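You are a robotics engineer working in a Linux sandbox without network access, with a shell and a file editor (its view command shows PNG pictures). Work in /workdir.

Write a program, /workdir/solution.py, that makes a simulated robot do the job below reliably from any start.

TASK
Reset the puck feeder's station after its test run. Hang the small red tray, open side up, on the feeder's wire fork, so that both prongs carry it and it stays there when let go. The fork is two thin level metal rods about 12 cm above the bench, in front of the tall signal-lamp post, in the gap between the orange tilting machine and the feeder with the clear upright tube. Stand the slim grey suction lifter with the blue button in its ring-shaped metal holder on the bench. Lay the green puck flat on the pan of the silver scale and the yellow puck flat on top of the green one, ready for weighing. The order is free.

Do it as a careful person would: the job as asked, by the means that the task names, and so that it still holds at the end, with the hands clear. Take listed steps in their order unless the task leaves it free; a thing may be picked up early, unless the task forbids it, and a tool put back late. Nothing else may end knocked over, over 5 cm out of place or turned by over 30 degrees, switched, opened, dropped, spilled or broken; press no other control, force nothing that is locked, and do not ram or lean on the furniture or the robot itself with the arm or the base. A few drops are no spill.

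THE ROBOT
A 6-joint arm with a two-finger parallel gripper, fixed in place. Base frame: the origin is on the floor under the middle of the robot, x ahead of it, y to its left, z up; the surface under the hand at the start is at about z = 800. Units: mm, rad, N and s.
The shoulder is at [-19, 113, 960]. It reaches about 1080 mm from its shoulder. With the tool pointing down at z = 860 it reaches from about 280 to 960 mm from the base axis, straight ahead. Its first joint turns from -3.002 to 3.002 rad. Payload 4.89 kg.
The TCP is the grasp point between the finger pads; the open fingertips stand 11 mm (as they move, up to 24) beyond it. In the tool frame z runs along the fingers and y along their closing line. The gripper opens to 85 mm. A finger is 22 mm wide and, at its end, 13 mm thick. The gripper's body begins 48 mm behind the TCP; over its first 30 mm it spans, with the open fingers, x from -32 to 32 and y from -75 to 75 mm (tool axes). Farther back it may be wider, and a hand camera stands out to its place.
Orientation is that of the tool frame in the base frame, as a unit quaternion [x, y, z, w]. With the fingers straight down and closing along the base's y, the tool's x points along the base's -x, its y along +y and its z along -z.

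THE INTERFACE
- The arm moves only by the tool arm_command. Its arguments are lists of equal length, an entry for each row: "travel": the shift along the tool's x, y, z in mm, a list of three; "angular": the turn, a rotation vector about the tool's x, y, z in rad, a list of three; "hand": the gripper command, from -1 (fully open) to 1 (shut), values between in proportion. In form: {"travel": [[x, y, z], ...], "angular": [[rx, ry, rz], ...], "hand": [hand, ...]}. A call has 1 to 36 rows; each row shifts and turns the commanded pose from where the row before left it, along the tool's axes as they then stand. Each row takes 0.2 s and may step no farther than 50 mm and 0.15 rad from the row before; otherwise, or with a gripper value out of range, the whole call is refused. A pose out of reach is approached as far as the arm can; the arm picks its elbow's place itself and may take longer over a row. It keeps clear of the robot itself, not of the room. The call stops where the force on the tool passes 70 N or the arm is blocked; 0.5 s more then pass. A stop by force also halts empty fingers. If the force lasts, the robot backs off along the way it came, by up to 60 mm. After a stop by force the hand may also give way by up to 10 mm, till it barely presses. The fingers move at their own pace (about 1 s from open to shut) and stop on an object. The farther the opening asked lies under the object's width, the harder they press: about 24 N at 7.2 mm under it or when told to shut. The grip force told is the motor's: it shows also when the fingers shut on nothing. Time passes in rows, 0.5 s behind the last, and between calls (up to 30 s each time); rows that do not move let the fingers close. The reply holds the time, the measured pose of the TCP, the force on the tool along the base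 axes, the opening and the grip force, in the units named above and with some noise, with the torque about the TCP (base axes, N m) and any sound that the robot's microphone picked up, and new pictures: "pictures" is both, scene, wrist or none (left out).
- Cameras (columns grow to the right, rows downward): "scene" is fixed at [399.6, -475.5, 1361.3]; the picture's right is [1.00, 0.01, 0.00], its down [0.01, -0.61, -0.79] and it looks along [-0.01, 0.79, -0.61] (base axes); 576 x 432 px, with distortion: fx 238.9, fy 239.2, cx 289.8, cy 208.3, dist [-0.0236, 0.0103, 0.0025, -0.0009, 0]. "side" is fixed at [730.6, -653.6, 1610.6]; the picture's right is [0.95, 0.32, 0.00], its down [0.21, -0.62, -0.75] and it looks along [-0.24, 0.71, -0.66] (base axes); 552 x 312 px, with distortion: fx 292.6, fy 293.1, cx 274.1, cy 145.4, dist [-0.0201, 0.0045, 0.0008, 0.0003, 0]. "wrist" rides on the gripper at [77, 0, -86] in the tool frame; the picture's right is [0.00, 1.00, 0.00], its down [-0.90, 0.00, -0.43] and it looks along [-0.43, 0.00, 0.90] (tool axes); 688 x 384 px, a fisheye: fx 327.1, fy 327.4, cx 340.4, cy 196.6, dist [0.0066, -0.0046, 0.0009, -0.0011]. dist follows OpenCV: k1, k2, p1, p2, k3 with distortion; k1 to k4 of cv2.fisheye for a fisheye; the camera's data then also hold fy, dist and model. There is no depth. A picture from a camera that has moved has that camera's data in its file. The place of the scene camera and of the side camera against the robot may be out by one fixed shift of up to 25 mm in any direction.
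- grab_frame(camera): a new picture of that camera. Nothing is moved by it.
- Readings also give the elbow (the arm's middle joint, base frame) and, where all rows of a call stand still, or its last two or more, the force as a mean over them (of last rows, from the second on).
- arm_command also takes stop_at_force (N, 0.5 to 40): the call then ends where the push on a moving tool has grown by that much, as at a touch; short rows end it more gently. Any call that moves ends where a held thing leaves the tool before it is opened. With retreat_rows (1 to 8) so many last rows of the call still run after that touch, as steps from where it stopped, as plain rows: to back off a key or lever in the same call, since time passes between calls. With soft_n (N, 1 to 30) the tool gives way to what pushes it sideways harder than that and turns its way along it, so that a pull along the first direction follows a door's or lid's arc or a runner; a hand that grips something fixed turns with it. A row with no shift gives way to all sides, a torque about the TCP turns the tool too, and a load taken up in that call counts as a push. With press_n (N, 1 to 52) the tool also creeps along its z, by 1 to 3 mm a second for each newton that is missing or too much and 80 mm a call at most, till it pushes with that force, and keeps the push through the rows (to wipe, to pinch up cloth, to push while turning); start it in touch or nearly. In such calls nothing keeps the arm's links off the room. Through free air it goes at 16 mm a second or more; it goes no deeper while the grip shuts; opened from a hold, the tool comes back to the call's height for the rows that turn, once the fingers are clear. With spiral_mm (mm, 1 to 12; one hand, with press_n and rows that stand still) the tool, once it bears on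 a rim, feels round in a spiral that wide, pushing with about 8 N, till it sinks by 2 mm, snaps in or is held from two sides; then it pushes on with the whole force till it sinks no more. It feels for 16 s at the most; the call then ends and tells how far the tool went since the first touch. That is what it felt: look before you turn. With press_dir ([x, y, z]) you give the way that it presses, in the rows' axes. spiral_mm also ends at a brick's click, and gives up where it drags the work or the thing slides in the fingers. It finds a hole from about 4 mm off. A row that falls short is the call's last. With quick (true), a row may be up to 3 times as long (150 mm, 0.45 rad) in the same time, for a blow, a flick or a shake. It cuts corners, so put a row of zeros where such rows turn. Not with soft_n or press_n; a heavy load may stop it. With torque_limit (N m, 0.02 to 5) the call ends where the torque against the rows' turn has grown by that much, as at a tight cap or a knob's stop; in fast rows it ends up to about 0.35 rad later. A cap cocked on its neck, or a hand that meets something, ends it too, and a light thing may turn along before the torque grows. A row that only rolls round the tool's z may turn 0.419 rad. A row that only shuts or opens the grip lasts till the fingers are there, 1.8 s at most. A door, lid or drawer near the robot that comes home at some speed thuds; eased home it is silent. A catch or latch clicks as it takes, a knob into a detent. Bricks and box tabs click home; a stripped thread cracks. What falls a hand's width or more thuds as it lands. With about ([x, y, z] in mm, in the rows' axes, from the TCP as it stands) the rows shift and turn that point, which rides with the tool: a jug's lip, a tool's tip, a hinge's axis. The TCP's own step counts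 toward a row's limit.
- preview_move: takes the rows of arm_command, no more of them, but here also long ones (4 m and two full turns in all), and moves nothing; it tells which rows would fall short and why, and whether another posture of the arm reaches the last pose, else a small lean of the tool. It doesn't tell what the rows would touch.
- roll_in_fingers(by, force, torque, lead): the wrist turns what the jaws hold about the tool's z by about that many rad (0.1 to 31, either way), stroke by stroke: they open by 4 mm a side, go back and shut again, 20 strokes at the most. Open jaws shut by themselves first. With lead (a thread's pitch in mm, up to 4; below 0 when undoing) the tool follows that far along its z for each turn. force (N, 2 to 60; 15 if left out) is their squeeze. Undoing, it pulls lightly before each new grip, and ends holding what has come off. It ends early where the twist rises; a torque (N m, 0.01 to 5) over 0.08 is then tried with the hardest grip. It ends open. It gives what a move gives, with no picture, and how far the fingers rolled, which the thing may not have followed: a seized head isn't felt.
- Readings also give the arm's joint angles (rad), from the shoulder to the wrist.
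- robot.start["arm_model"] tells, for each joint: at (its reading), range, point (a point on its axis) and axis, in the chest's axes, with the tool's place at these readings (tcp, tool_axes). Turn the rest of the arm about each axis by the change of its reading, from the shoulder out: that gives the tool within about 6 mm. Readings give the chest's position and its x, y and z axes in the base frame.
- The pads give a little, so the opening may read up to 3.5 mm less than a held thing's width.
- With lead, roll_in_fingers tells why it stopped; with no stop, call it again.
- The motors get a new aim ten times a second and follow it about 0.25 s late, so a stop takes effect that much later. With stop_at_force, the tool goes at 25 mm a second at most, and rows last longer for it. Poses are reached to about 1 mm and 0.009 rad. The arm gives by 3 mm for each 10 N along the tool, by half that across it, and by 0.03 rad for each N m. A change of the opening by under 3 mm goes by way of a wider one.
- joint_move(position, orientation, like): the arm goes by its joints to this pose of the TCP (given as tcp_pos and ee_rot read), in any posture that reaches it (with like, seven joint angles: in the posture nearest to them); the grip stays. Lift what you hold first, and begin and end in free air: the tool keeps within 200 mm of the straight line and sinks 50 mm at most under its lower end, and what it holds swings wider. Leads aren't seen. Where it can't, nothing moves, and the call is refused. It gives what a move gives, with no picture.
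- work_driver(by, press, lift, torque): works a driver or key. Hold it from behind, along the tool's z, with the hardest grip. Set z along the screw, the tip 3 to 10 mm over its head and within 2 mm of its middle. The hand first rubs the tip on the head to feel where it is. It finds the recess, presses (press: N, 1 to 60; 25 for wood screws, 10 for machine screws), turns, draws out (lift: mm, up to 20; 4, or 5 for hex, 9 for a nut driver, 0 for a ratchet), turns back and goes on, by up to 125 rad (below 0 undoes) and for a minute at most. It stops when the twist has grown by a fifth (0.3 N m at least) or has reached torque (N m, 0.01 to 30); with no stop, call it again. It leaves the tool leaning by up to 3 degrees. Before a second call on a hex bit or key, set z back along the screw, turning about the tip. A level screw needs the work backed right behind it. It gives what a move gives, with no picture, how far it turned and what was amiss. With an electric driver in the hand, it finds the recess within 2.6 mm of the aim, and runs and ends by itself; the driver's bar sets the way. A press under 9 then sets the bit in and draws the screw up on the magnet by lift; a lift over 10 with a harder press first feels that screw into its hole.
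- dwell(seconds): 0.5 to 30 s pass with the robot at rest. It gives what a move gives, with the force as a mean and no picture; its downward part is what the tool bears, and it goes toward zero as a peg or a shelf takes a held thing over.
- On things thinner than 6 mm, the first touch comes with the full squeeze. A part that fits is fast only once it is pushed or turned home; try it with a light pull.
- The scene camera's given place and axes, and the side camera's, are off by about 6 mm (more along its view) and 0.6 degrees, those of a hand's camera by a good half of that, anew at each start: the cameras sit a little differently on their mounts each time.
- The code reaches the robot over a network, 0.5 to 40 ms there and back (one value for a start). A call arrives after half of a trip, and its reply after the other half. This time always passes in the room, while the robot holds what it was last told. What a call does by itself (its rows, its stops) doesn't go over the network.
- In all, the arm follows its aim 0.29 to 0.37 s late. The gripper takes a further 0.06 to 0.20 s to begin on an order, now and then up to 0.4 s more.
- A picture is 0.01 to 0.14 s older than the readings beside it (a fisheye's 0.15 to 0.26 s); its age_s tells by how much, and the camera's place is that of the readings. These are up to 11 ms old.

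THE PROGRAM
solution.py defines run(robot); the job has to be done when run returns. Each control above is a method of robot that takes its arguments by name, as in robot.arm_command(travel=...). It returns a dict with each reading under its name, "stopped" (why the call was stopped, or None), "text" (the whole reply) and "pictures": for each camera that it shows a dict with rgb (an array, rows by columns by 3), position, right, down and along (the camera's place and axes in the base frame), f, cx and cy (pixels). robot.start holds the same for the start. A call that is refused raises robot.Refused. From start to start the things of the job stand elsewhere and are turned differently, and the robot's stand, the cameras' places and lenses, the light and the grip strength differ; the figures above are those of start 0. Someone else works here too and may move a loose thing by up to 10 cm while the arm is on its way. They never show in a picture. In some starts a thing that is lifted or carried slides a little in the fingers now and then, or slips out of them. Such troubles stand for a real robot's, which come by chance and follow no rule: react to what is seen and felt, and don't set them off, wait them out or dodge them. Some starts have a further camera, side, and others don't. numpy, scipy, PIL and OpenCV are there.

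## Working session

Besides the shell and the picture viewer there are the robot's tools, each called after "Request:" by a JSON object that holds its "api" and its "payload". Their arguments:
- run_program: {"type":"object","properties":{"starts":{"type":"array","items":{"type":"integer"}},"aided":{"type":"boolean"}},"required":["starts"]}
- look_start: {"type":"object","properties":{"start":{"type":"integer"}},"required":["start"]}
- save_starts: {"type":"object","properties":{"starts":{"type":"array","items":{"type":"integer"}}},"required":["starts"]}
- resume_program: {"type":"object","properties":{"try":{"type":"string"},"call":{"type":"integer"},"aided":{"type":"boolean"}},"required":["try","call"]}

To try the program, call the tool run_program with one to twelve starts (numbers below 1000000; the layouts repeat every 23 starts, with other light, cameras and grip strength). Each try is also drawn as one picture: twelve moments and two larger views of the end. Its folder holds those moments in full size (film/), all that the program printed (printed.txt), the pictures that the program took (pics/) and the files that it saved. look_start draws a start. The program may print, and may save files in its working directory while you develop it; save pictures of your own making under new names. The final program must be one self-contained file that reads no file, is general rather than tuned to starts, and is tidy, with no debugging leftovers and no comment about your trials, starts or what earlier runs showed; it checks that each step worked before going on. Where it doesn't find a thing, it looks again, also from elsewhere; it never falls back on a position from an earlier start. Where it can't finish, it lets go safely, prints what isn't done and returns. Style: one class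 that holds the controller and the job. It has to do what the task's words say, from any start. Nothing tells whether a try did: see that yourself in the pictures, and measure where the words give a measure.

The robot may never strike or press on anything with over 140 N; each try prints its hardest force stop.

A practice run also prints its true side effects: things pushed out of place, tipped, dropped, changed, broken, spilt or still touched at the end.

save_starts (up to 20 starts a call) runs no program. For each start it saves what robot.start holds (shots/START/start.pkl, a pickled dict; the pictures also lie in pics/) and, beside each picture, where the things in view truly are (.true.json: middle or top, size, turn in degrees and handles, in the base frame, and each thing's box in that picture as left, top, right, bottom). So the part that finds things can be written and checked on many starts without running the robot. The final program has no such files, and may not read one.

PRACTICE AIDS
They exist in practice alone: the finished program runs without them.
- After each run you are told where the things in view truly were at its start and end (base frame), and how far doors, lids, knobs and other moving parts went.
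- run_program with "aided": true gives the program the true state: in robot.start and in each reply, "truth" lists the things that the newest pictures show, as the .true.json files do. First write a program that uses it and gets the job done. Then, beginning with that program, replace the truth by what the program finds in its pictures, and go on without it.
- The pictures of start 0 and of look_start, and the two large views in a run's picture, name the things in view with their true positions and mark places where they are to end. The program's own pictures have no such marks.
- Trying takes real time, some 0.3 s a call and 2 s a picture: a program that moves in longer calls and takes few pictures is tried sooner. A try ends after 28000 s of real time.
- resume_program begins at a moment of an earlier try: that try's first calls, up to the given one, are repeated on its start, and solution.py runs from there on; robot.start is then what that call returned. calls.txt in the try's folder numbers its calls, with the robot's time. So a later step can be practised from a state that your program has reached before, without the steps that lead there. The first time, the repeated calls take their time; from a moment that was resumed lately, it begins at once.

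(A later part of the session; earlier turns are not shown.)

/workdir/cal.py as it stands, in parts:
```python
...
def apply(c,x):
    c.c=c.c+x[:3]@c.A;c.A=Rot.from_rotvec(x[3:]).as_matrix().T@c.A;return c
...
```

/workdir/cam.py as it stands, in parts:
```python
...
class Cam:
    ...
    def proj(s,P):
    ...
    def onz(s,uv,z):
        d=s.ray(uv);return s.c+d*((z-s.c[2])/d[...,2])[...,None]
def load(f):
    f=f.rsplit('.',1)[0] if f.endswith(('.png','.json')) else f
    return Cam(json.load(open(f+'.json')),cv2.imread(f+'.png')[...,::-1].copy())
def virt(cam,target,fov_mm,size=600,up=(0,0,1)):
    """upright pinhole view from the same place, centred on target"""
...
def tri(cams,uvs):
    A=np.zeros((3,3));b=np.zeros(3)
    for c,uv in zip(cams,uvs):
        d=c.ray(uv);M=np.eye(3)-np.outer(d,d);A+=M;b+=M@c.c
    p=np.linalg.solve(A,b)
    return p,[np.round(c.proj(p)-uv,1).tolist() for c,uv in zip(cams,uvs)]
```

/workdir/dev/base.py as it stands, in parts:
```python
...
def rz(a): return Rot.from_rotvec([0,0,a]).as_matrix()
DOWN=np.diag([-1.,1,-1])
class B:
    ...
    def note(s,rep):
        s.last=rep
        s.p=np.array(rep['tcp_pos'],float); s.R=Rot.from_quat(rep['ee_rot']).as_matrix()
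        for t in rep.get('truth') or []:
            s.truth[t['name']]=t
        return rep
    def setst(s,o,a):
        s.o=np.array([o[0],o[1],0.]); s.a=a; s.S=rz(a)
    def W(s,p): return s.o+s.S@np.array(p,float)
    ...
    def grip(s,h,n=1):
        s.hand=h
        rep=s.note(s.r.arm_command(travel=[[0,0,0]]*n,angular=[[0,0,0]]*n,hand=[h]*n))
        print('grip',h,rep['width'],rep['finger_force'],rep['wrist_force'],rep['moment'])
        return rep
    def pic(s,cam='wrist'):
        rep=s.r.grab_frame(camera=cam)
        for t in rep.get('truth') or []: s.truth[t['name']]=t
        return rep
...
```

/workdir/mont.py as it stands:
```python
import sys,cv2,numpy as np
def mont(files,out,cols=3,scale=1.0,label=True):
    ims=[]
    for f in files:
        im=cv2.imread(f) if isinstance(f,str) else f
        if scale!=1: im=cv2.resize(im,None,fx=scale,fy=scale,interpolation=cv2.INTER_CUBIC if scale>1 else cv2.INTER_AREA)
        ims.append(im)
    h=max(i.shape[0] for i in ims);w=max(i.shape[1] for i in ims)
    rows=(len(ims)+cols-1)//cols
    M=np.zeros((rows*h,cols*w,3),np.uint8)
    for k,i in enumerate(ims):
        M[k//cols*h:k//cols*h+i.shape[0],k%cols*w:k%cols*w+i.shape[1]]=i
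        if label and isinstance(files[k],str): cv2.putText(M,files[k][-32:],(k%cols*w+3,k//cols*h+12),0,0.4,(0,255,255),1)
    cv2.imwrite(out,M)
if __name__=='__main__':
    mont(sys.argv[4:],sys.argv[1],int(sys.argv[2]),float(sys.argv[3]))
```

View /tmp/m.png

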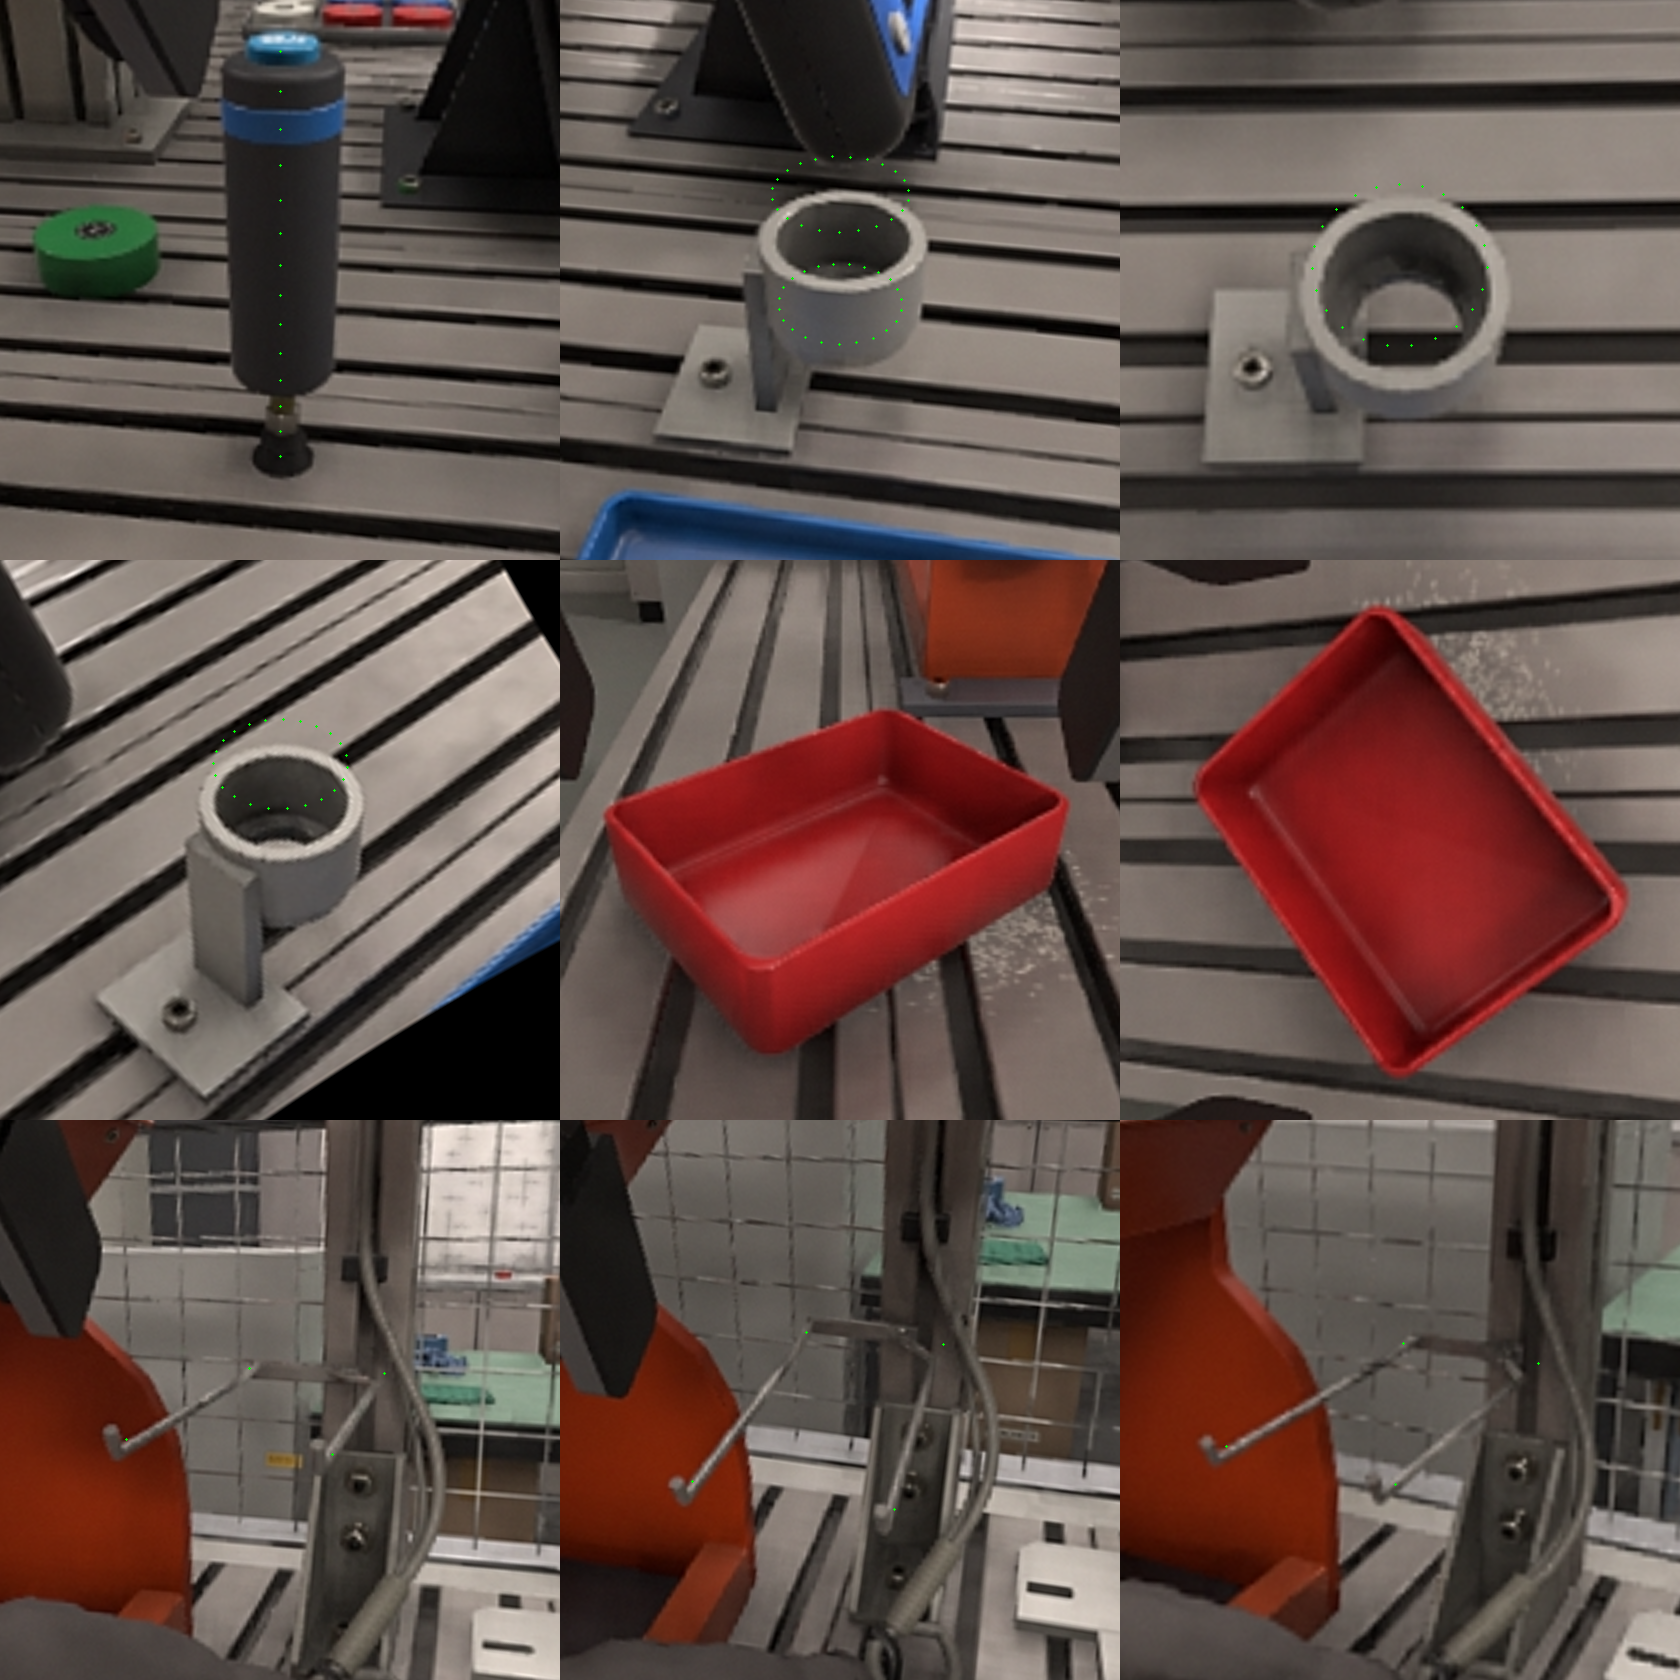

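```bash
cd /workdir; python3 - <<'E'
from cal import *
x=np.load('cal0.npy')
C={n:apply(load(f'runs/005_start0/pics/{n}_wrist.png'),x) for n in ('019','023','026','030','033','037','040','044','047','051','054','058','061','065','068')}
O=np.array([611,505,0])
V=[virt(C[n],[611,505,925],200,560) for n in('061','065','068')]
def t(name,*pts):
    p,e=tri(V,[np.array([p[0]-560*i,p[1]-1120]) for i,p in enumerate(pts)]);print(name,np.round(p-O,1),e)
t('L bend',(118,1449),(684,1497),(1217,1457))
t('L tip',(110,1433),(678,1485),(1209,1443))
t('L back',(254,1369),(812,1330),(1416,1340))
t('R bend',(322,1462),(886,1523),(1382,1495))
t('R tip',(318,1447),(884,1509),(1376,1481))
t('R back',(378,1385),(930,1360),(1519,1378))
t('clip',(364,1270),(925,1228),(1531,1245))
t('cable sleeve top',(400,1582),(945,1548),(1522,1585))
V=[virt(C['023'],[735,-270,850],160,560),virt(C['026'],[735,-270,870],120,560,up=(1,0,0)),virt(C['040'],[735,-270,850],160,560)]
p,e=tri(V,[np.array(q) for q in((843-560,240),(1406-1120,293),(280,802-560))]);print('ring',p,e)
p,e=tri(V,[np.array(q) for q in((714-560,372),(1252-1120,368),(178,1013-560))]);print('screw',p-O,e)
print(np.linalg.norm(np.diff(V[1].onz(np.array([[1304-1120,293],[1508-1120,293]]),868),axis=0)),np.linalg.norm(np.diff(V[1].onz(np.array([[1323-1120,293],[1490-1120,293]]),868),axis=0)),np.linalg.norm(np.diff(V[1].onz(np.array([[1354-1120,330],[1464-1120,330]]),842),axis=0)))
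# from the plain montage
def u(name,**k):
    off={'019':(0,384),'023':(688,384),'026':(0,768),'030':(688,768),'033':(0,1152),'037':(688,1152),'040':(0,1536)}
    p,e=tri([C[n[1:]] for n in k],[np.array(v)-off[n[1:]] for n,v in k.items()]);print(name,np.round(p-O),e)
u('table corner -y',n030=(1128,1018),n033=(240,1402),n040=(304,1818))
u('table corner +y',n030=(1300,1012),n040=(524,1778))
u('handle -y',n033=(312,1440),n037=(1002,1480),n040=(365,1833))
u('handle +y',n033=(402,1438),n037=(1085,1480),n040=(438,1828))
u('pendant screw',n019=(377,600),n023=(1100,613),n026=(441,1080),n030=(1023,955),n040=(216,1682))
u('col base corner',n030=(1110,968),n033=(277,1349),n037=(928,1294),n040=(316,1697))
u('col base corner2',n030=(1210,970),n033=(394,1350),n037=(1084,1296),n040=(418,1700))
u('pendant near top',n019=(300,592),n023=(1030,602),n026=(350,1048),n030=(955,926),n033=(125,1312),n040=(130,1659))
u('estop',n019=(318,727),n030=(960,1090),n040=(155,1830))
E
python3 - <<'E'
from cal import *
from mont import mont
x=np.load('cal0.npy')
C={n:apply(load(f'runs/005_start0/pics/{n}_wrist.png'),x) for n in ('051','054','058','068')}
mont([c.rgb[::-1,::-1,::-1].copy() for c in C.values()],'/tmp/m.png',2)
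E
```

```text
L bend [-29.8 -67.7 923.6] [[-0.1, 0.6], [0.9, -0.7], [-0.9, -0.0]]
L tip [-30.4 -70.  928.9] [[1.0, 0.1], [-0.5, -0.5], [-0.5, 0.4]]
L back [-30.7  74.5 922.1] [[1.3, 0.2], [-0.3, -2.1], [-1.2, 2.0]]
R bend [ 28.7 -68.  924.1] [[0.6, 1.3], [0.1, 0.1], [-0.5, -1.4]]
R tip [ 27.9 -69.  928.8] [[0.7, 0.0], [-1.4, 1.6], [0.8, -1.4]]
R back [ 27.7  47.9 922.8] [[-3.8, -0.6], [3.1, 0.7], [0.7, 0.0]]
clip [ 17.3  84.1 967.6] [[-0.1, -0.3], [-0.3, 0.9], [0.5, -0.5]]
cable sleeve top [ 41.3  23.8 848.1] [[-4.3, 0.4], [3.6, 1.3], [0.7, -1.7]]
ring [ 734.93347953 -270.83798544  864.21586206] [[-0.0, 0.3], [-1.6, -3.0], [2.3, 0.8]]
screw [ 124.29241645 -733.53296807  806.16870436] [[-0.0, -0.4], [-0.1, -1.0], [1.0, 0.9]]
43.913773986070034 35.94819751006619 26.18248443009833
table corner -y [ 271. -537.  992.] [[-1.4, 7.5], [-14.2, 3.5], [16.6, -14.2]]
table corner +y [ 287. -223.  976.] [[-0.2, 0.0], [0.2, 0.0]]
handle -y [ 329. -446. 1013.] [[-7.7, 11.7], [-17.1, -11.4], [21.1, -3.5]]
handle +y [ 320. -348. 1020.] [[-16.7, 13.7], [-2.1, -11.3], [17.5, -3.3]]
pendant screw [ 296. -661.  807.] [[0.4, -1.5], [0.7, 1.9], [-0.2, 1.3], [0.4, 0.0], [-1.2, -1.4]]
col base corner [ 327. -512.  803.] [[-0.1, 1.0], [-1.7, 0.9], [0.2, 1.3], [1.9, -3.2]]
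col base corner2 [ 345. -308.  787.] [[-5.4, 1.4], [-2.0, 2.3], [-4.2, 0.5], [11.9, -2.7]]
pendant near top [ 229. -763.  827.] [[-6.6, 0.5], [-0.6, 0.7], [6.0, 0.6], [-0.1, -0.5], [2.9, 0.3], [-1.0, -0.3]]
estop [ 413. -756.  987.] [[0.1, -1.5], [-0.7, -1.7], [0.8, 3.4]]
```

View /tmp/m.png

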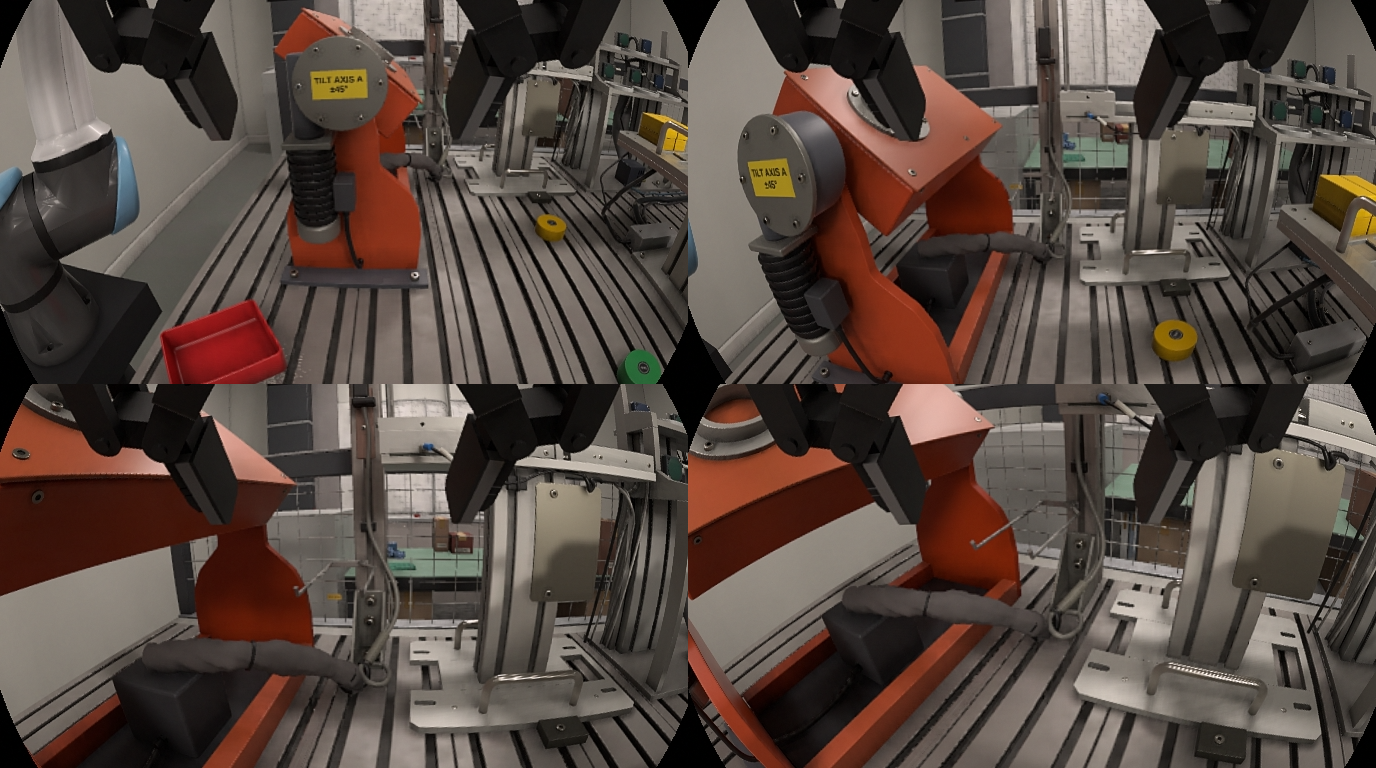

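```bash
cd /workdir; python3 - <<'E'
from cal import *
from mont import mont
x=np.load('cal0.npy')
C={n:apply(load(f'runs/005_start0/pics/{n}_wrist.png'),x) for n in ('019','023','026','030','033','037','040','051','054','058','061','065','068')}
O=np.array([611,505,0])
ims=[]
def box(v,im,lo,hi,col=(0,255,0),O=O):
    P=np.array([[a,b,c] for a in(lo[0],hi[0]) for b in(lo[1],hi[1]) for c in(lo[2],hi[2])],float)+O
    for i in range(8):
        for k in(1,2,4):
            if not i&k:
                q=np.linspace(P[i],P[i|k],30);q=q[(q-v.c)@v.A[2]>20]
                for p in v.proj(q): cv2.circle(im,tuple(np.round(p).astype(int)),1,col,-1)
def show(n,t,fov,bs):
    v=virt(C[n],O+t,fov,480);im=v.rgb[...,::-1].copy()
    for b in bs: box(v,im,*b)
    ims.append(im)
head=[((39,-40,1035),(119,40,1075))]
for n in('054','058','061','065'): show(n,[75,-40,1040],160,head)
tb=[((268,-537,974),(600,-235,986))]
for n in('033','037'): show(n,[290,-400,980],450,tb)
pd=[((225,-800,815),(470,-720,1010))]
for n in('019','040'): show(n,[300,-750,900],400,pd)
mont(ims,'/tmp/m.png',4)
E
```

```text
(no output)
```

View /tmp/m.png

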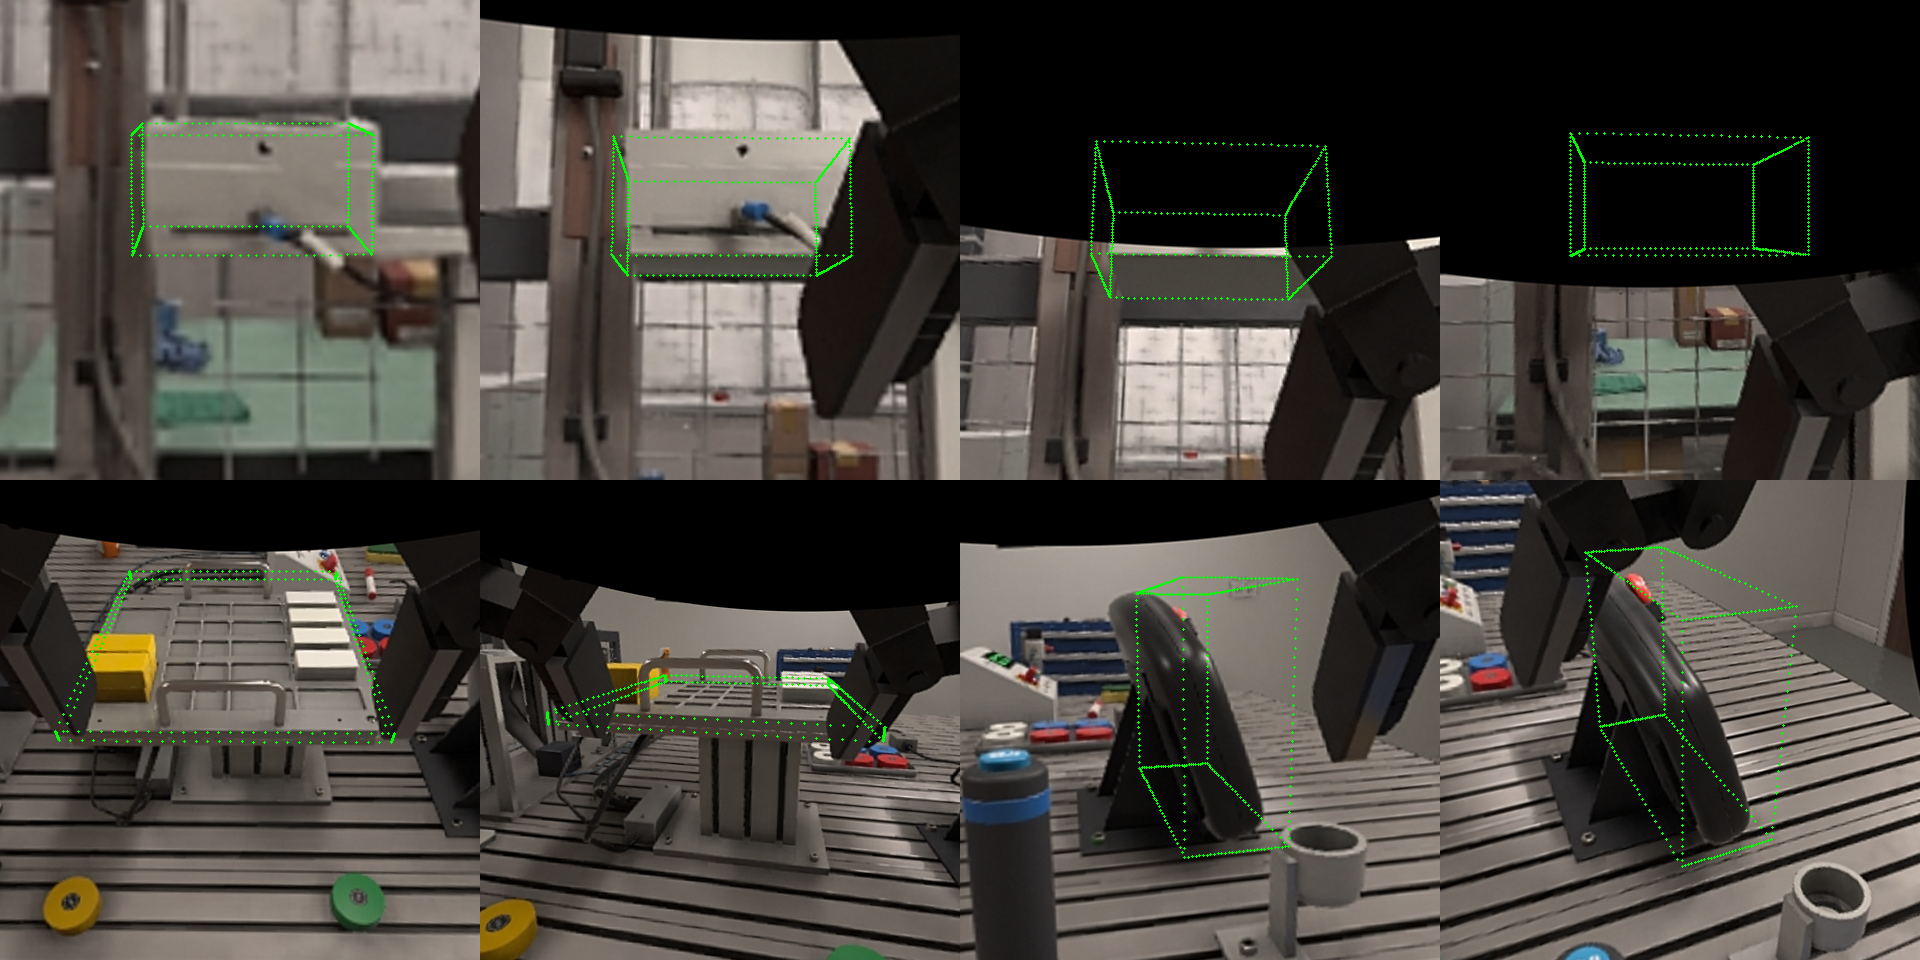

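```bash
cd /workdir; cat > dev/e3.py <<'E'
def run(robot):
    b=B(robot)
    a=0; b.setst([611,405],0)
    def ori(yaw,tilt): return rz(np.radians(yaw)+a)@Rot.from_rotvec([0,-np.radians(tilt),0]).as_matrix()@DOWN
    def go(p,yaw,tilt,**k): return b.go(b.W(p),ori(yaw,tilt),**k)
    def op(w): b.grip(1-2*w/85)
    def still():
        r=b.note(robot.dwell(seconds=0.5)); print('dwell',r['tcp_pos'],r['ee_rot'],r['wrist_force'],r['moment'],r['width'])
    def shot(): still(); b.pic()
    go([0,-548,1100],0,25); still(); still(); b.grip(-1); go([0,-548,1100],0,25); go([0,-548,1100],0,25); still()
    op(60)
    go([58-30,-548,905+64],0,25); shot()
    go([58,-548,905],0,25,stop_at_force=6); go([58,-548,905],0,25); shot()
    b.grip(1); go([58,-548,985],0,25); shot()
    go([124,-775,985],0,25); go([124,-775,960],0,25);go([124,-775,960],0,25); shot()
    r=go([124,-775,915],0,25,stop_at_force=3); print(r['text']); shot()
    op(60); go([124-40,-775,921+85],0,25); shot()
    # tray
    yaw=96; h=np.array([np.cos(np.radians(yaw)),np.sin(np.radians(yaw)),0]); rt=np.array([h[1],-h[0],0])
    g=np.array([-126,-498,839])+rt*43.7-h*34
    op(30)
    go([-50,-600,1050],yaw,50)
    go(g+[0,0,50],yaw,50); shot()
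    go(g,yaw,50,stop_at_force=6); shot()
    b.grip(1); still(); go(g+[0,0,30],yaw,50); shot()
    go([50,-480,975],90,50); go([44,-220,975],90,50); shot(); b.pic('scene'); b.pic('side')
    go([43.7,-34,974],90,50,stop_at_force=5); shot();b.pic('scene')
    r=go([43.7,-34,960],90,50,stop_at_force=2); print(r['text']); shot()
    op(22); shot()
    go([43.7,-34-38,964+32],90,50,stop_at_force=4); shot()
    go([43.7,-220,1010],90,50); shot()
    go([43.7,-400,1100],90,50); op(75)
    go([137,-530,1000],0,0); go([137,-530,900],0,0); shot()
    go([137,-530,823],0,0,stop_at_force=6); shot(); b.grip(1); go([137,-530,900],0,0); shot()
    go([-266,-782,900],0,0); shot()
    r=go([-266,-782,835],0,0,stop_at_force=3); print(r['text']); op(75); go([-266,-782,950],0,0); shot()
E
cat dev/base.py dev/e3.py > solution.py
```

```text
(no output)
```

Request:
{"api": "run_program", "payload": {"starts": [11], "aided": true}}

```text
start 11: the program ran to its end; ended at 101 s after 87 calls; force stops 0; side effects: none; picture: runs/006_start11/film.png
truly, at the start (base frame, mm): catch tray middle [485.0, -93.0, 817.0], turned 6.0 degrees; suction lifter middle [669.0, -143.0, 864.0], turned -120.0 degrees; lifter holder top [735.0, -370.0, 842.0], turned 0.0 degrees; puck middle [748.0, -125.0, 810.0], turned -41.0 degrees; bench scale pan top [345.0, -377.0, 818.0], turned 0.0 degrees; puck middle [832.0, -22.0, 810.0], turned -156.0 degrees; lifter button middle [669.0, -143.0, 931.0], slid to -0.0 (shut 0.0, open 2.0); square block middle [520.0, -385.0, 814.0], turned 11.0 degrees; square block middle [580.0, -385.0, 814.0], turned -3.0 degrees; square block middle [520.0, -447.0, 814.0], turned 5.0 degrees; square block middle [640.0, -385.0, 814.0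], turned 6.0 degrees; block tray middle [580.0, -415.0, 808.0], turned -1.0 degrees; square block middle [580.0, -447.0, 814.0], turned -8.0 degrees; bench scale middle [345.0, -395.0, 809.0], turned 0.0 degrees; bench scale tare button middle [400.0, -481.0, 819.0], slid to -0.0 (shut 0.0, open 2.0); square block middle [640.0, -447.0, 814.0], turned 2.0 degrees
truly, at the end (base frame, mm): catch tray middle [627.0, 374.0, 944.0], turned 0.0 degrees; suction lifter middle [733.0, -369.0, 872.0], turned -122.0 degrees; lifter holder top [735.0, -370.0, 842.0], turned 0.0 degrees; puck middle [342.0, -377.0, 828.0], turned -41.0 degrees; bench scale pan top [345.0, -377.0, 818.0], turned 0.0 degrees; puck middle [832.0, -22.0, 810.0], turned -156.0 degrees; bench scale middle [345.0, -395.0, 809.0], turned 0.0 degrees; bench scale tare button middle [400.0, -481.0, 819.0], slid to -0.0 (shut 0.0, open 2.0); square block middle [520.0, -385.0, 814.0], turned 11.0 degrees; square block middle [520.0, -447.0, 814.0], turned 5.0 degrees; square block middle [580.0, -385.0, 814.0], turned -3.0 degrees; block tray middle [580.0, -415.0, 808.0], turned -1.0 degrees; square block middle [580.0, -447.0, 814.0], turned -8.0 degrees; square block middle [640.0, -385.0, 814.0], turned 6.0 degrees; square block middle [640.0, -447.0, 814.0], turned 2.0 degrees
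truly, parts that move: lifter button slides from 0 (shut) to 2 (open) mm: -0 at the start, -0 to -0 on the way, -0 at the end; bench scale tare button slides from 0 (shut) to 2 (open) mm: -0 at the start, -0 to -0 on the way, -0 at the end; stop button cap turns from 0 (shut) to 50 (open) degrees: -0 at the start, -0 to -0 on the way, -0 at the end; mode switch turns from -35 (shut) to 35 (open) degrees: 35 at the start, 35 to 35 on the way, 35 at the end; pendant feed key slides from 0 (shut) to 2 (open) mm: -0 at the start, -0 to -0 on the way, -0 at the end; scan key slides from 0 (shut) to 2 (open) mm: -0 at the start, -0 to -0 on the way, -0 at the end; clear key slides from 0 (shut) to 2 (open) mm: -0 at the start, -0 to -0 on the way, -0 at the end; orange cradle turns from -45 (shut) to 45 (open) degrees: 41 at the start, 41 to 41 on the way, 41 at the end
.3, -0.1, 0.3] [-0.01, -0.01, -0.03]
go [ 748. -125. 1000.] err [-1.  -0.5 -1.5] [-0.004  0.004  0.   ] stop None F [-0.3, 0.2, 0.4] q [-0.374, 0.499, 0.0, 1.311, 1.815, 1.573, -0.374] t 79.1
go [ 748. -125.  900.] err [-0.9  2.2  1.6] [0.002 0.002 0.   ] stop None F [0.4, 0.1, -0.2] q [-0.37, 0.579, 0.0, 1.445, 2.026, 1.569, -0.372] t 80.3
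dwell [746.9, -122.8, 901.6] [0.0, 1.0, 0.001, 0.001] [0.3, -0.3, -0.5] [0.03, -0.03, -0.01] 75.4
go [ 748. -125.  823.] err [0.7 0.3 0.1] [0.002 0.002 0.   ] stop None F [-0.3, -0.5, -0.2] q [-0.372, 0.677, 0.0, 1.508, 2.187, 1.569, -0.374] t 85.2
dwell [748.6, -124.7, 823.2] [0.0, 1.0, 0.001, 0.001] [0.5, 0.4, 0.8] [-0.01, -0.03, 0.0] 75.4
grip 1 53.7 42.9 [0.2, 0.2, 0.9] [-0.04, 0.01, 0.03]
go [ 748. -125.  900.] err [ 0.1 -1.1 -1.6] [-0.002 -0.004  0.   ] stop None F [-0.2, -0.2, -1.1] q [-0.374, 0.588, 0.0, 1.442, 2.026, 1.573, -0.374] t 89.3
dwell [748.2, -126.1, 898.2] [0.0, 1.0, -0.001, -0.002] [-0.2, 0.0, -0.1] [-0.04, 0.02, 0.0] 53.7
go [ 345. -377.  900.] err [ 0.4 -1.7 -1.6] [0.002 0.004 0.002] stop None F [-0.1, -0.2, -1.0] q [-1.215, 0.108, 0.0, 2.128, 2.236, 1.566, -1.215] t 93.4
dwell [345.9, -378.7, 898.4] [-0.001, 1.0, 0.001, 0.002] [1.6, -1.6, -0.3] [-0.01, -0.01, -0.01] 53.7
go [ 345. -377.  835.] err [-2.2  0.5  6.5] [0.    0.004 0.002] stop stopped in row 2: the force on the tool changed by as much as was asked; the commanded pose now lies on the row's line, as far along as the tool got F [1.0, -0.8, 0.1] q [-1.216, 0.213, 0.0, 2.199, 2.414, 1.567, -1.218] t 97.7
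clock: 97.7
tcp_pos: [342.8, -376.5, 841.5]
ee_rot: [-0.001, 1.0, 0.0, 0.002]
wrist_force: [1.0, -0.8, 0.1]
moment: [-0.02, 0.02, 0.02]
width: 53.7
finger_force: 43.2
joint angles: [-1.216, 0.213, 0.0, 2.199, 2.414, 1.567, -1.218]
elbow: [96.5, -85.6, 1372.3]
joints allow a turn about the tool's z of: [4.189, -1.745]
chest position: [-0.1, 0.1, 959.9]
chest axes: [[1.0, 0.0, 0.0], [0.0, 1.0, 0.0], [0.0, 0.0, 1.0]]
hardest press of base, trunk or arm so far: 76 N
stops so far: 2
stopped in row 2: the force on the tool changed by as much as was asked; the commanded pose now lies on the row's line, as far along as the tool got
grip -0.7647058823529411 75.7 0.0 [-0.1, 0.7, 0.2] [0.04, 0.03, 0.02]
go [ 345. -377.  950.] err [0.8 0.3 1. ] [-0.004 -0.008  0.002] stop None F [0.0, 0.2, -0.2] q [-1.204, 0.03, 0.0, 2.053, 2.082, 1.578, -1.206] t 100.2
dwell [345.9, -376.8, 950.7] [-0.001, 1.0, 0.0, -0.004] [-0.9, -0.2, -0.8] [-0.01, 0.03, 0.0] 75.7
```

```bash
cd /workdir; grep -E '^(go|grip|dwell|hardest|stops|stopped)' runs/006_start11/printed.txt | sed -e 's/; the commanded pose now.*got//' -e 's/the force on the tool changed by as much as was asked/TOUCH/' | cut -c1-170 | head -64; python3 mont.py /tmp/m.png 3 0.8 $(ls runs/006_start11/pics/*wrist.png | tail -n +2 | head -15)
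```

```text
go [ 611. -143. 1100.] err [-1.4  1.1  0.3] [-0.0024 -0.0051 -0.0015] stop None F [-0.3, 0.5, -0.4] q [-0.595, -0.051, 0.0, 1.88, 2.194, 1.337, -0.55] t 1.7
dwell [609.7, -142.1, 1100.4] [0.002, 0.976, 0.0, 0.216] [-0.3, -0.2, -0.4] [-0.02, 0.01, 0.0] 85.4
dwell [609.7, -142.1, 1100.4] [0.001, 0.976, 0.0, 0.216] [0.9, -0.2, 0.7] [0.0, 0.02, -0.02] 85.4
grip -1 85.4 0.0 [0.0, 1.3, 0.5] [-0.02, 0.01, 0.0]
go [ 611. -143. 1100.] err [ 0.8 -1.3 -0.5] [-0.0009 -0.0007 -0.0039] stop None F [0.4, -0.4, -0.1] q [-0.597, -0.044, 0.0, 1.876, 2.199, 1.332, -0.55] t 5.4
go [ 611. -143. 1100.] err [-0.3  0.6  0.5] [ 0.0033 -0.0007  0.0054] stop None F [0.6, 0.8, -0.3] q [-0.597, -0.049, 0.0, 1.878, 2.194, 1.33, -0.559] t 6.3
dwell [610.7, -142.5, 1100.5] [-0.003, 0.976, 0.001, 0.216] [-0.2, -0.3, 0.0] [-0.02, -0.03, -0.01] 85.4
grip -0.41176470588235303 60.4 0.1 [1.5, -0.3, -0.5] [0.0, -0.03, 0.02]
go [ 639. -143.  969.] err [-1.  -2.3 -0.9] [-0.0004  0.0051 -0.002 ] stop None F [0.4, 0.6, -0.1] q [-0.571, 0.159, 0.0, 2.037, 2.576, 1.339, -0.524] t 10.0
dwell [638.0, -145.4, 968.5] [0.001, 0.976, 0.0, 0.22] [-0.5, 0.2, -0.3] [0.02, 0.03, 0.02] 60.4
go [ 669. -143.  905.] err [ 1.   1.1 -1.2] [-0.0039 -0.0031  0.0009] stop None F [0.7, -0.4, 0.2] q [-0.527, 0.333, 0.0, 2.018, 2.733, 1.363, -0.487] t 14.5
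go [ 669. -143.  905.] err [ 0.2 -0.6  0.3] [-0.0039 -0.0007  0.0009] stop None F [0.3, -0.6, -0.3] q [-0.531, 0.328, 0.0, 2.018, 2.73, 1.361, -0.49] t 15.4
dwell [669.2, -143.4, 905.1] [0.0, 0.976, -0.002, 0.216] [0.2, 0.1, 0.2] [0.0, 0.01, -0.01] 60.4
grip 1 30.3 45.0 [0.4, 0.0, 1.7] [-0.03, -0.05, 0.06]
go [ 669. -143.  985.] err [ 0.7 -1.7 -2.4] [ 0.0035  0.0012 -0.0028] stop None F [-0.7, -1.0, -1.4] q [-0.538, 0.208, 0.0, 1.932, 2.52, 1.349, -0.492] t 18.9
dwell [669.7, -144.7, 983.1] [0.001, 0.976, 0.002, 0.217] [-0.4, -0.4, -0.6] [0.0, -0.03, 0.01] 30.3
go [ 735. -370.  985.] err [1.1 2.  2.7] [0.0024 0.0012 0.0015] stop None F [0.8, -0.5, -1.0] q [-0.77, 0.524, 0.0, 1.449, 2.295, 1.271, -0.721] t 21.8
go [ 735. -370.  960.] err [ 0.4 -0.3  0.1] [0.0004 0.0012 0.002 ] stop None F [0.0, -0.7, -0.4] q [-0.771, 0.552, 0.0, 1.48, 2.356, 1.269, -0.724] t 22.6
go [ 735. -370.  960.] err [ 0.6 -0.1 -0.9] [0.0004 0.0012 0.002 ] stop None F [0.2, 0.5, -1.1] q [-0.771, 0.553, 0.0, 1.48, 2.356, 1.269, -0.724] t 23.5
dwell [735.6, -370.0, 959.2] [-0.001, 0.976, 0.0, 0.217] [0.2, -0.4, -1.6] [-0.02, -0.02, -0.05] 30.3
go [ 735. -370.  915.] err [-1.8  0.7  1.4] [0.0004 0.0012 0.002 ] stop None F [-0.2, -0.6, -2.0] q [-0.773, 0.599, 0.0, 1.531, 2.452, 1.269, -0.726] t 26.9
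dwell [733.2, -369.3, 916.0] [-0.001, 0.976, 0.0, 0.217] [0.7, -1.0, -1.2] [0.0, 0.02, 0.01] 30.3
grip -0.41176470588235303 60.9 0.0 [-0.3, -0.7, 0.3] [-0.01, 0.0, -0.04]
go [ 695. -370. 1006.] err [-0.4  0.6  1.1] [-0.0033  0.0032 -0.0054] stop None F [-0.1, 0.2, 0.4] q [-0.815, 0.428, 0.0, 1.539, 2.279, 1.258, -0.757] t 30.7
dwell [694.7, -369.6, 1006.9] [0.003, 0.976, 0.0, 0.218] [-0.3, 0.0, 0.0] [-0.02, 0.02, -0.02] 60.9
grip 0.2941176470588235 29.7 0.1 [-0.4, -0.5, 0.5] [0.01, 0.01, 0.0]
go [ 561. -195. 1050.] err [-0.9 -1.  -0.4] [0.002  0.002  0.0021] stop None F [-0.7, 0.5, 0.4] q [-0.841, 0.421, 0.0, 1.34, 0.99, 1.107, -2.712] t 36.4
go [ 532. -122.  889.] err [-0.6 -0.1 -0.9] [0.0013 0.0052 0.001 ] stop None F [0.6, 0.0, -0.9] q [-0.792, 0.429, 0.0, 1.784, 1.457, 1.073, -2.672] t 38.1
dwell [531.3, -122.1, 888.4] [0.673, -0.605, -0.315, -0.284] [-0.1, -0.3, 0.2] [0.01, -0.01, 0.02] 29.7
go [ 532. -122.  839.] err [0.4 0.  0.6] [0.0032 0.0034 0.0016] stop None F [-0.7, 0.5, 0.0] q [-0.791, 0.506, 0.0, 1.819, 1.571, 1.072, -2.67] t 41.7
dwell [532.3, -122.2, 839.7] [0.673, -0.605, -0.315, -0.284] [0.1, 0.5, -0.5] [-0.01, 0.0, 0.02] 29.7
grip 1 2.8 39.4 [0.2, 0.0, -1.5] [0.02, 0.06, -0.01]
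dwell [532.3, -122.2, 839.8] [0.675, -0.606, -0.312, -0.281] [-0.3, 0.3, -0.2] [0.0, 0.01, 0.03] 2.8
go [ 532. -122.  869.] err [-0.   0.1  0.2] [-0.0041  0.0021 -0.0044] stop None F [0.1, -0.8, -1.6] q [-0.792, 0.456, 0.0, 1.805, 1.51, 1.068, -2.663] t 46.3
dwell [532.1, -122.1, 868.9] [0.671, -0.608, -0.314, -0.284] [-0.5, 0.5, -0.6] [0.01, -0.03, -0.02] 2.8
go [661. -75. 975.] err [1.8 2.2 0.1] [0.005  0.0002 0.0039] stop None F [0.2, 0.0, -1.0] q [-0.609, 0.485, 0.0, 1.475, 1.358, 0.895, -2.405] t 49.1
go [655. 185. 975.] err [ 1.4  0.1 -0.4] [0.     0.0002 0.    ] stop None F [-0.2, -0.8, -0.3] q [-0.227, 0.358, 0.0, 1.754, 1.85, 0.728, -1.916] t 51.3
dwell [656.4, 184.7, 974.4] [0.641, -0.641, -0.299, -0.299] [0.6, -0.3, -0.2] [0.0, -0.03, -0.02] 2.8
go [655. 371. 974.] err [ 11.3 -47.1  16.8] [-0.0121  0.0008  0.0009] stop stopped in row 5: the arm was blocked (forearm on something outside); the commanded pose is now
dwell [666.0, 324.0, 990.8] [-0.639, 0.642, 0.295, 0.304] [0.1, -0.2, -0.6] [-0.01, -0.03, -0.04] 2.8
go [655. 371. 960.] err [ 18.  -34.2  35.5] [-0.0273  0.0021  0.0049] stop stopped in row 2: the arm was blocked (forearm on something outside); the commanded pose is now
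hardest press of base, trunk or arm so far: 76 N
stops so far: 2
stopped in row 2: the arm was blocked (forearm on something outside); the commanded pose is now the measured one
dwell [672.8, 336.8, 995.5] [-0.638, 0.643, 0.29, 0.309] [0.6, -0.3, -1.7] [-0.01, -0.02, -0.05] 2.8
grip 0.48235294117647054 22.0 0.1 [0.0, -0.1, -0.4] [-0.01, 0.03, -0.02]
dwell [672.8, 336.8, 995.5] [-0.638, 0.643, 0.29, 0.309] [-0.8, 0.1, -0.3] [-0.03, -0.03, 0.02] 22.0
go [655. 333. 996.] err [-1.  -0.5  1.3] [-0.0014 -0.0023  0.0038] stop None F [0.0, -0.5, -0.1] q [0.023, 0.389, 0.0, 1.726, 2.143, 0.7, -1.538] t 68.4
dwell [653.8, 332.5, 997.2] [0.642, -0.64, -0.298, -0.299] [-0.9, -0.5, -0.7] [-0.02, 0.0, 0.03] 22.0
go [ 655.  185. 1010.] err [2.5 0.  0.4] [-0.0018 -0.0029 -0.0038] stop None F [0.3, 0.3, 0.2] q [-0.227, 0.318, 0.0, 1.709, 1.766, 0.73, -1.909] t 70.9
dwell [657.2, 185.5, 1010.3] [-0.64, 0.643, 0.298, 0.298] [0.2, 0.8, 0.1] [0.01, -0.04, -0.01] 22.0
go [ 655.    5. 1100.] err [ 0.6 -1.1 -0.9] [ 0.0013  0.0053 -0.0006] stop None F [0.2, -0.2, -0.5] q [-0.513, 0.323, 0.0, 1.398, 1.185, 0.838, -2.295] t 73.8
grip -0.7647058823529411 75.4 0.1 [0.3, -0.1, 0.3] [-0.01, -0.01, -0.03]
go [ 748. -125. 1000.] err [-1.  -0.5 -1.5] [-0.004  0.004  0.   ] stop None F [-0.3, 0.2, 0.4] q [-0.374, 0.499, 0.0, 1.311, 1.815, 1.573, -0.374] t 79.1
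go [ 748. -125.  900.] err [-0.9  2.2  1.6] [0.002 0.002 0.   ] stop None F [0.4, 0.1, -0.2] q [-0.37, 0.579, 0.0, 1.445, 2.026, 1.569, -0.372] t 80.3
dwell [746.9, -122.8, 901.6] [0.0, 1.0, 0.001, 0.001] [0.3, -0.3, -0.5] [0.03, -0.03, -0.01] 75.4
go [ 748. -125.  823.] err [0.7 0.3 0.1] [0.002 0.002 0.   ] stop None F [-0.3, -0.5, -0.2] q [-0.372, 0.677, 0.0, 1.508, 2.187, 1.569, -0.374] t 85.2
dwell [748.6, -124.7, 823.2] [0.0, 1.0, 0.001, 0.001] [0.5, 0.4, 0.8] [-0.01, -0.03, 0.0] 75.4
grip 1 53.7 42.9 [0.2, 0.2, 0.9] [-0.04, 0.01, 0.03]
go [ 748. -125.  900.] err [ 0.1 -1.1 -1.6] [-0.002 -0.004  0.   ] stop None F [-0.2, -0.2, -1.1] q [-0.374, 0.588, 0.0, 1.442, 2.026, 1.573, -0.374] t 89.3
dwell [748.2, -126.1, 898.2] [0.0, 1.0, -0.001, -0.002] [-0.2, 0.0, -0.1] [-0.04, 0.02, 0.0] 53.7
go [ 345. -377.  900.] err [ 0.4 -1.7 -1.6] [0.002 0.004 0.002] stop None F [-0.1, -0.2, -1.0] q [-1.215, 0.108, 0.0, 2.128, 2.236, 1.566, -1.215] t 93.4
dwell [345.9, -378.7, 898.4] [-0.001, 1.0, 0.001, 0.002] [1.6, -1.6, -0.3] [-0.01, -0.01, -0.01] 53.7
go [ 345. -377.  835.] err [-2.2  0.5  6.5] [0.    0.004 0.002] stop stopped in row 2: TOUCH F [1.0, -0.8, 0.1] q [-1.216, 0.213, 0.0, 2.199, 2.414, 1.567, -1.218] t 97.7
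```

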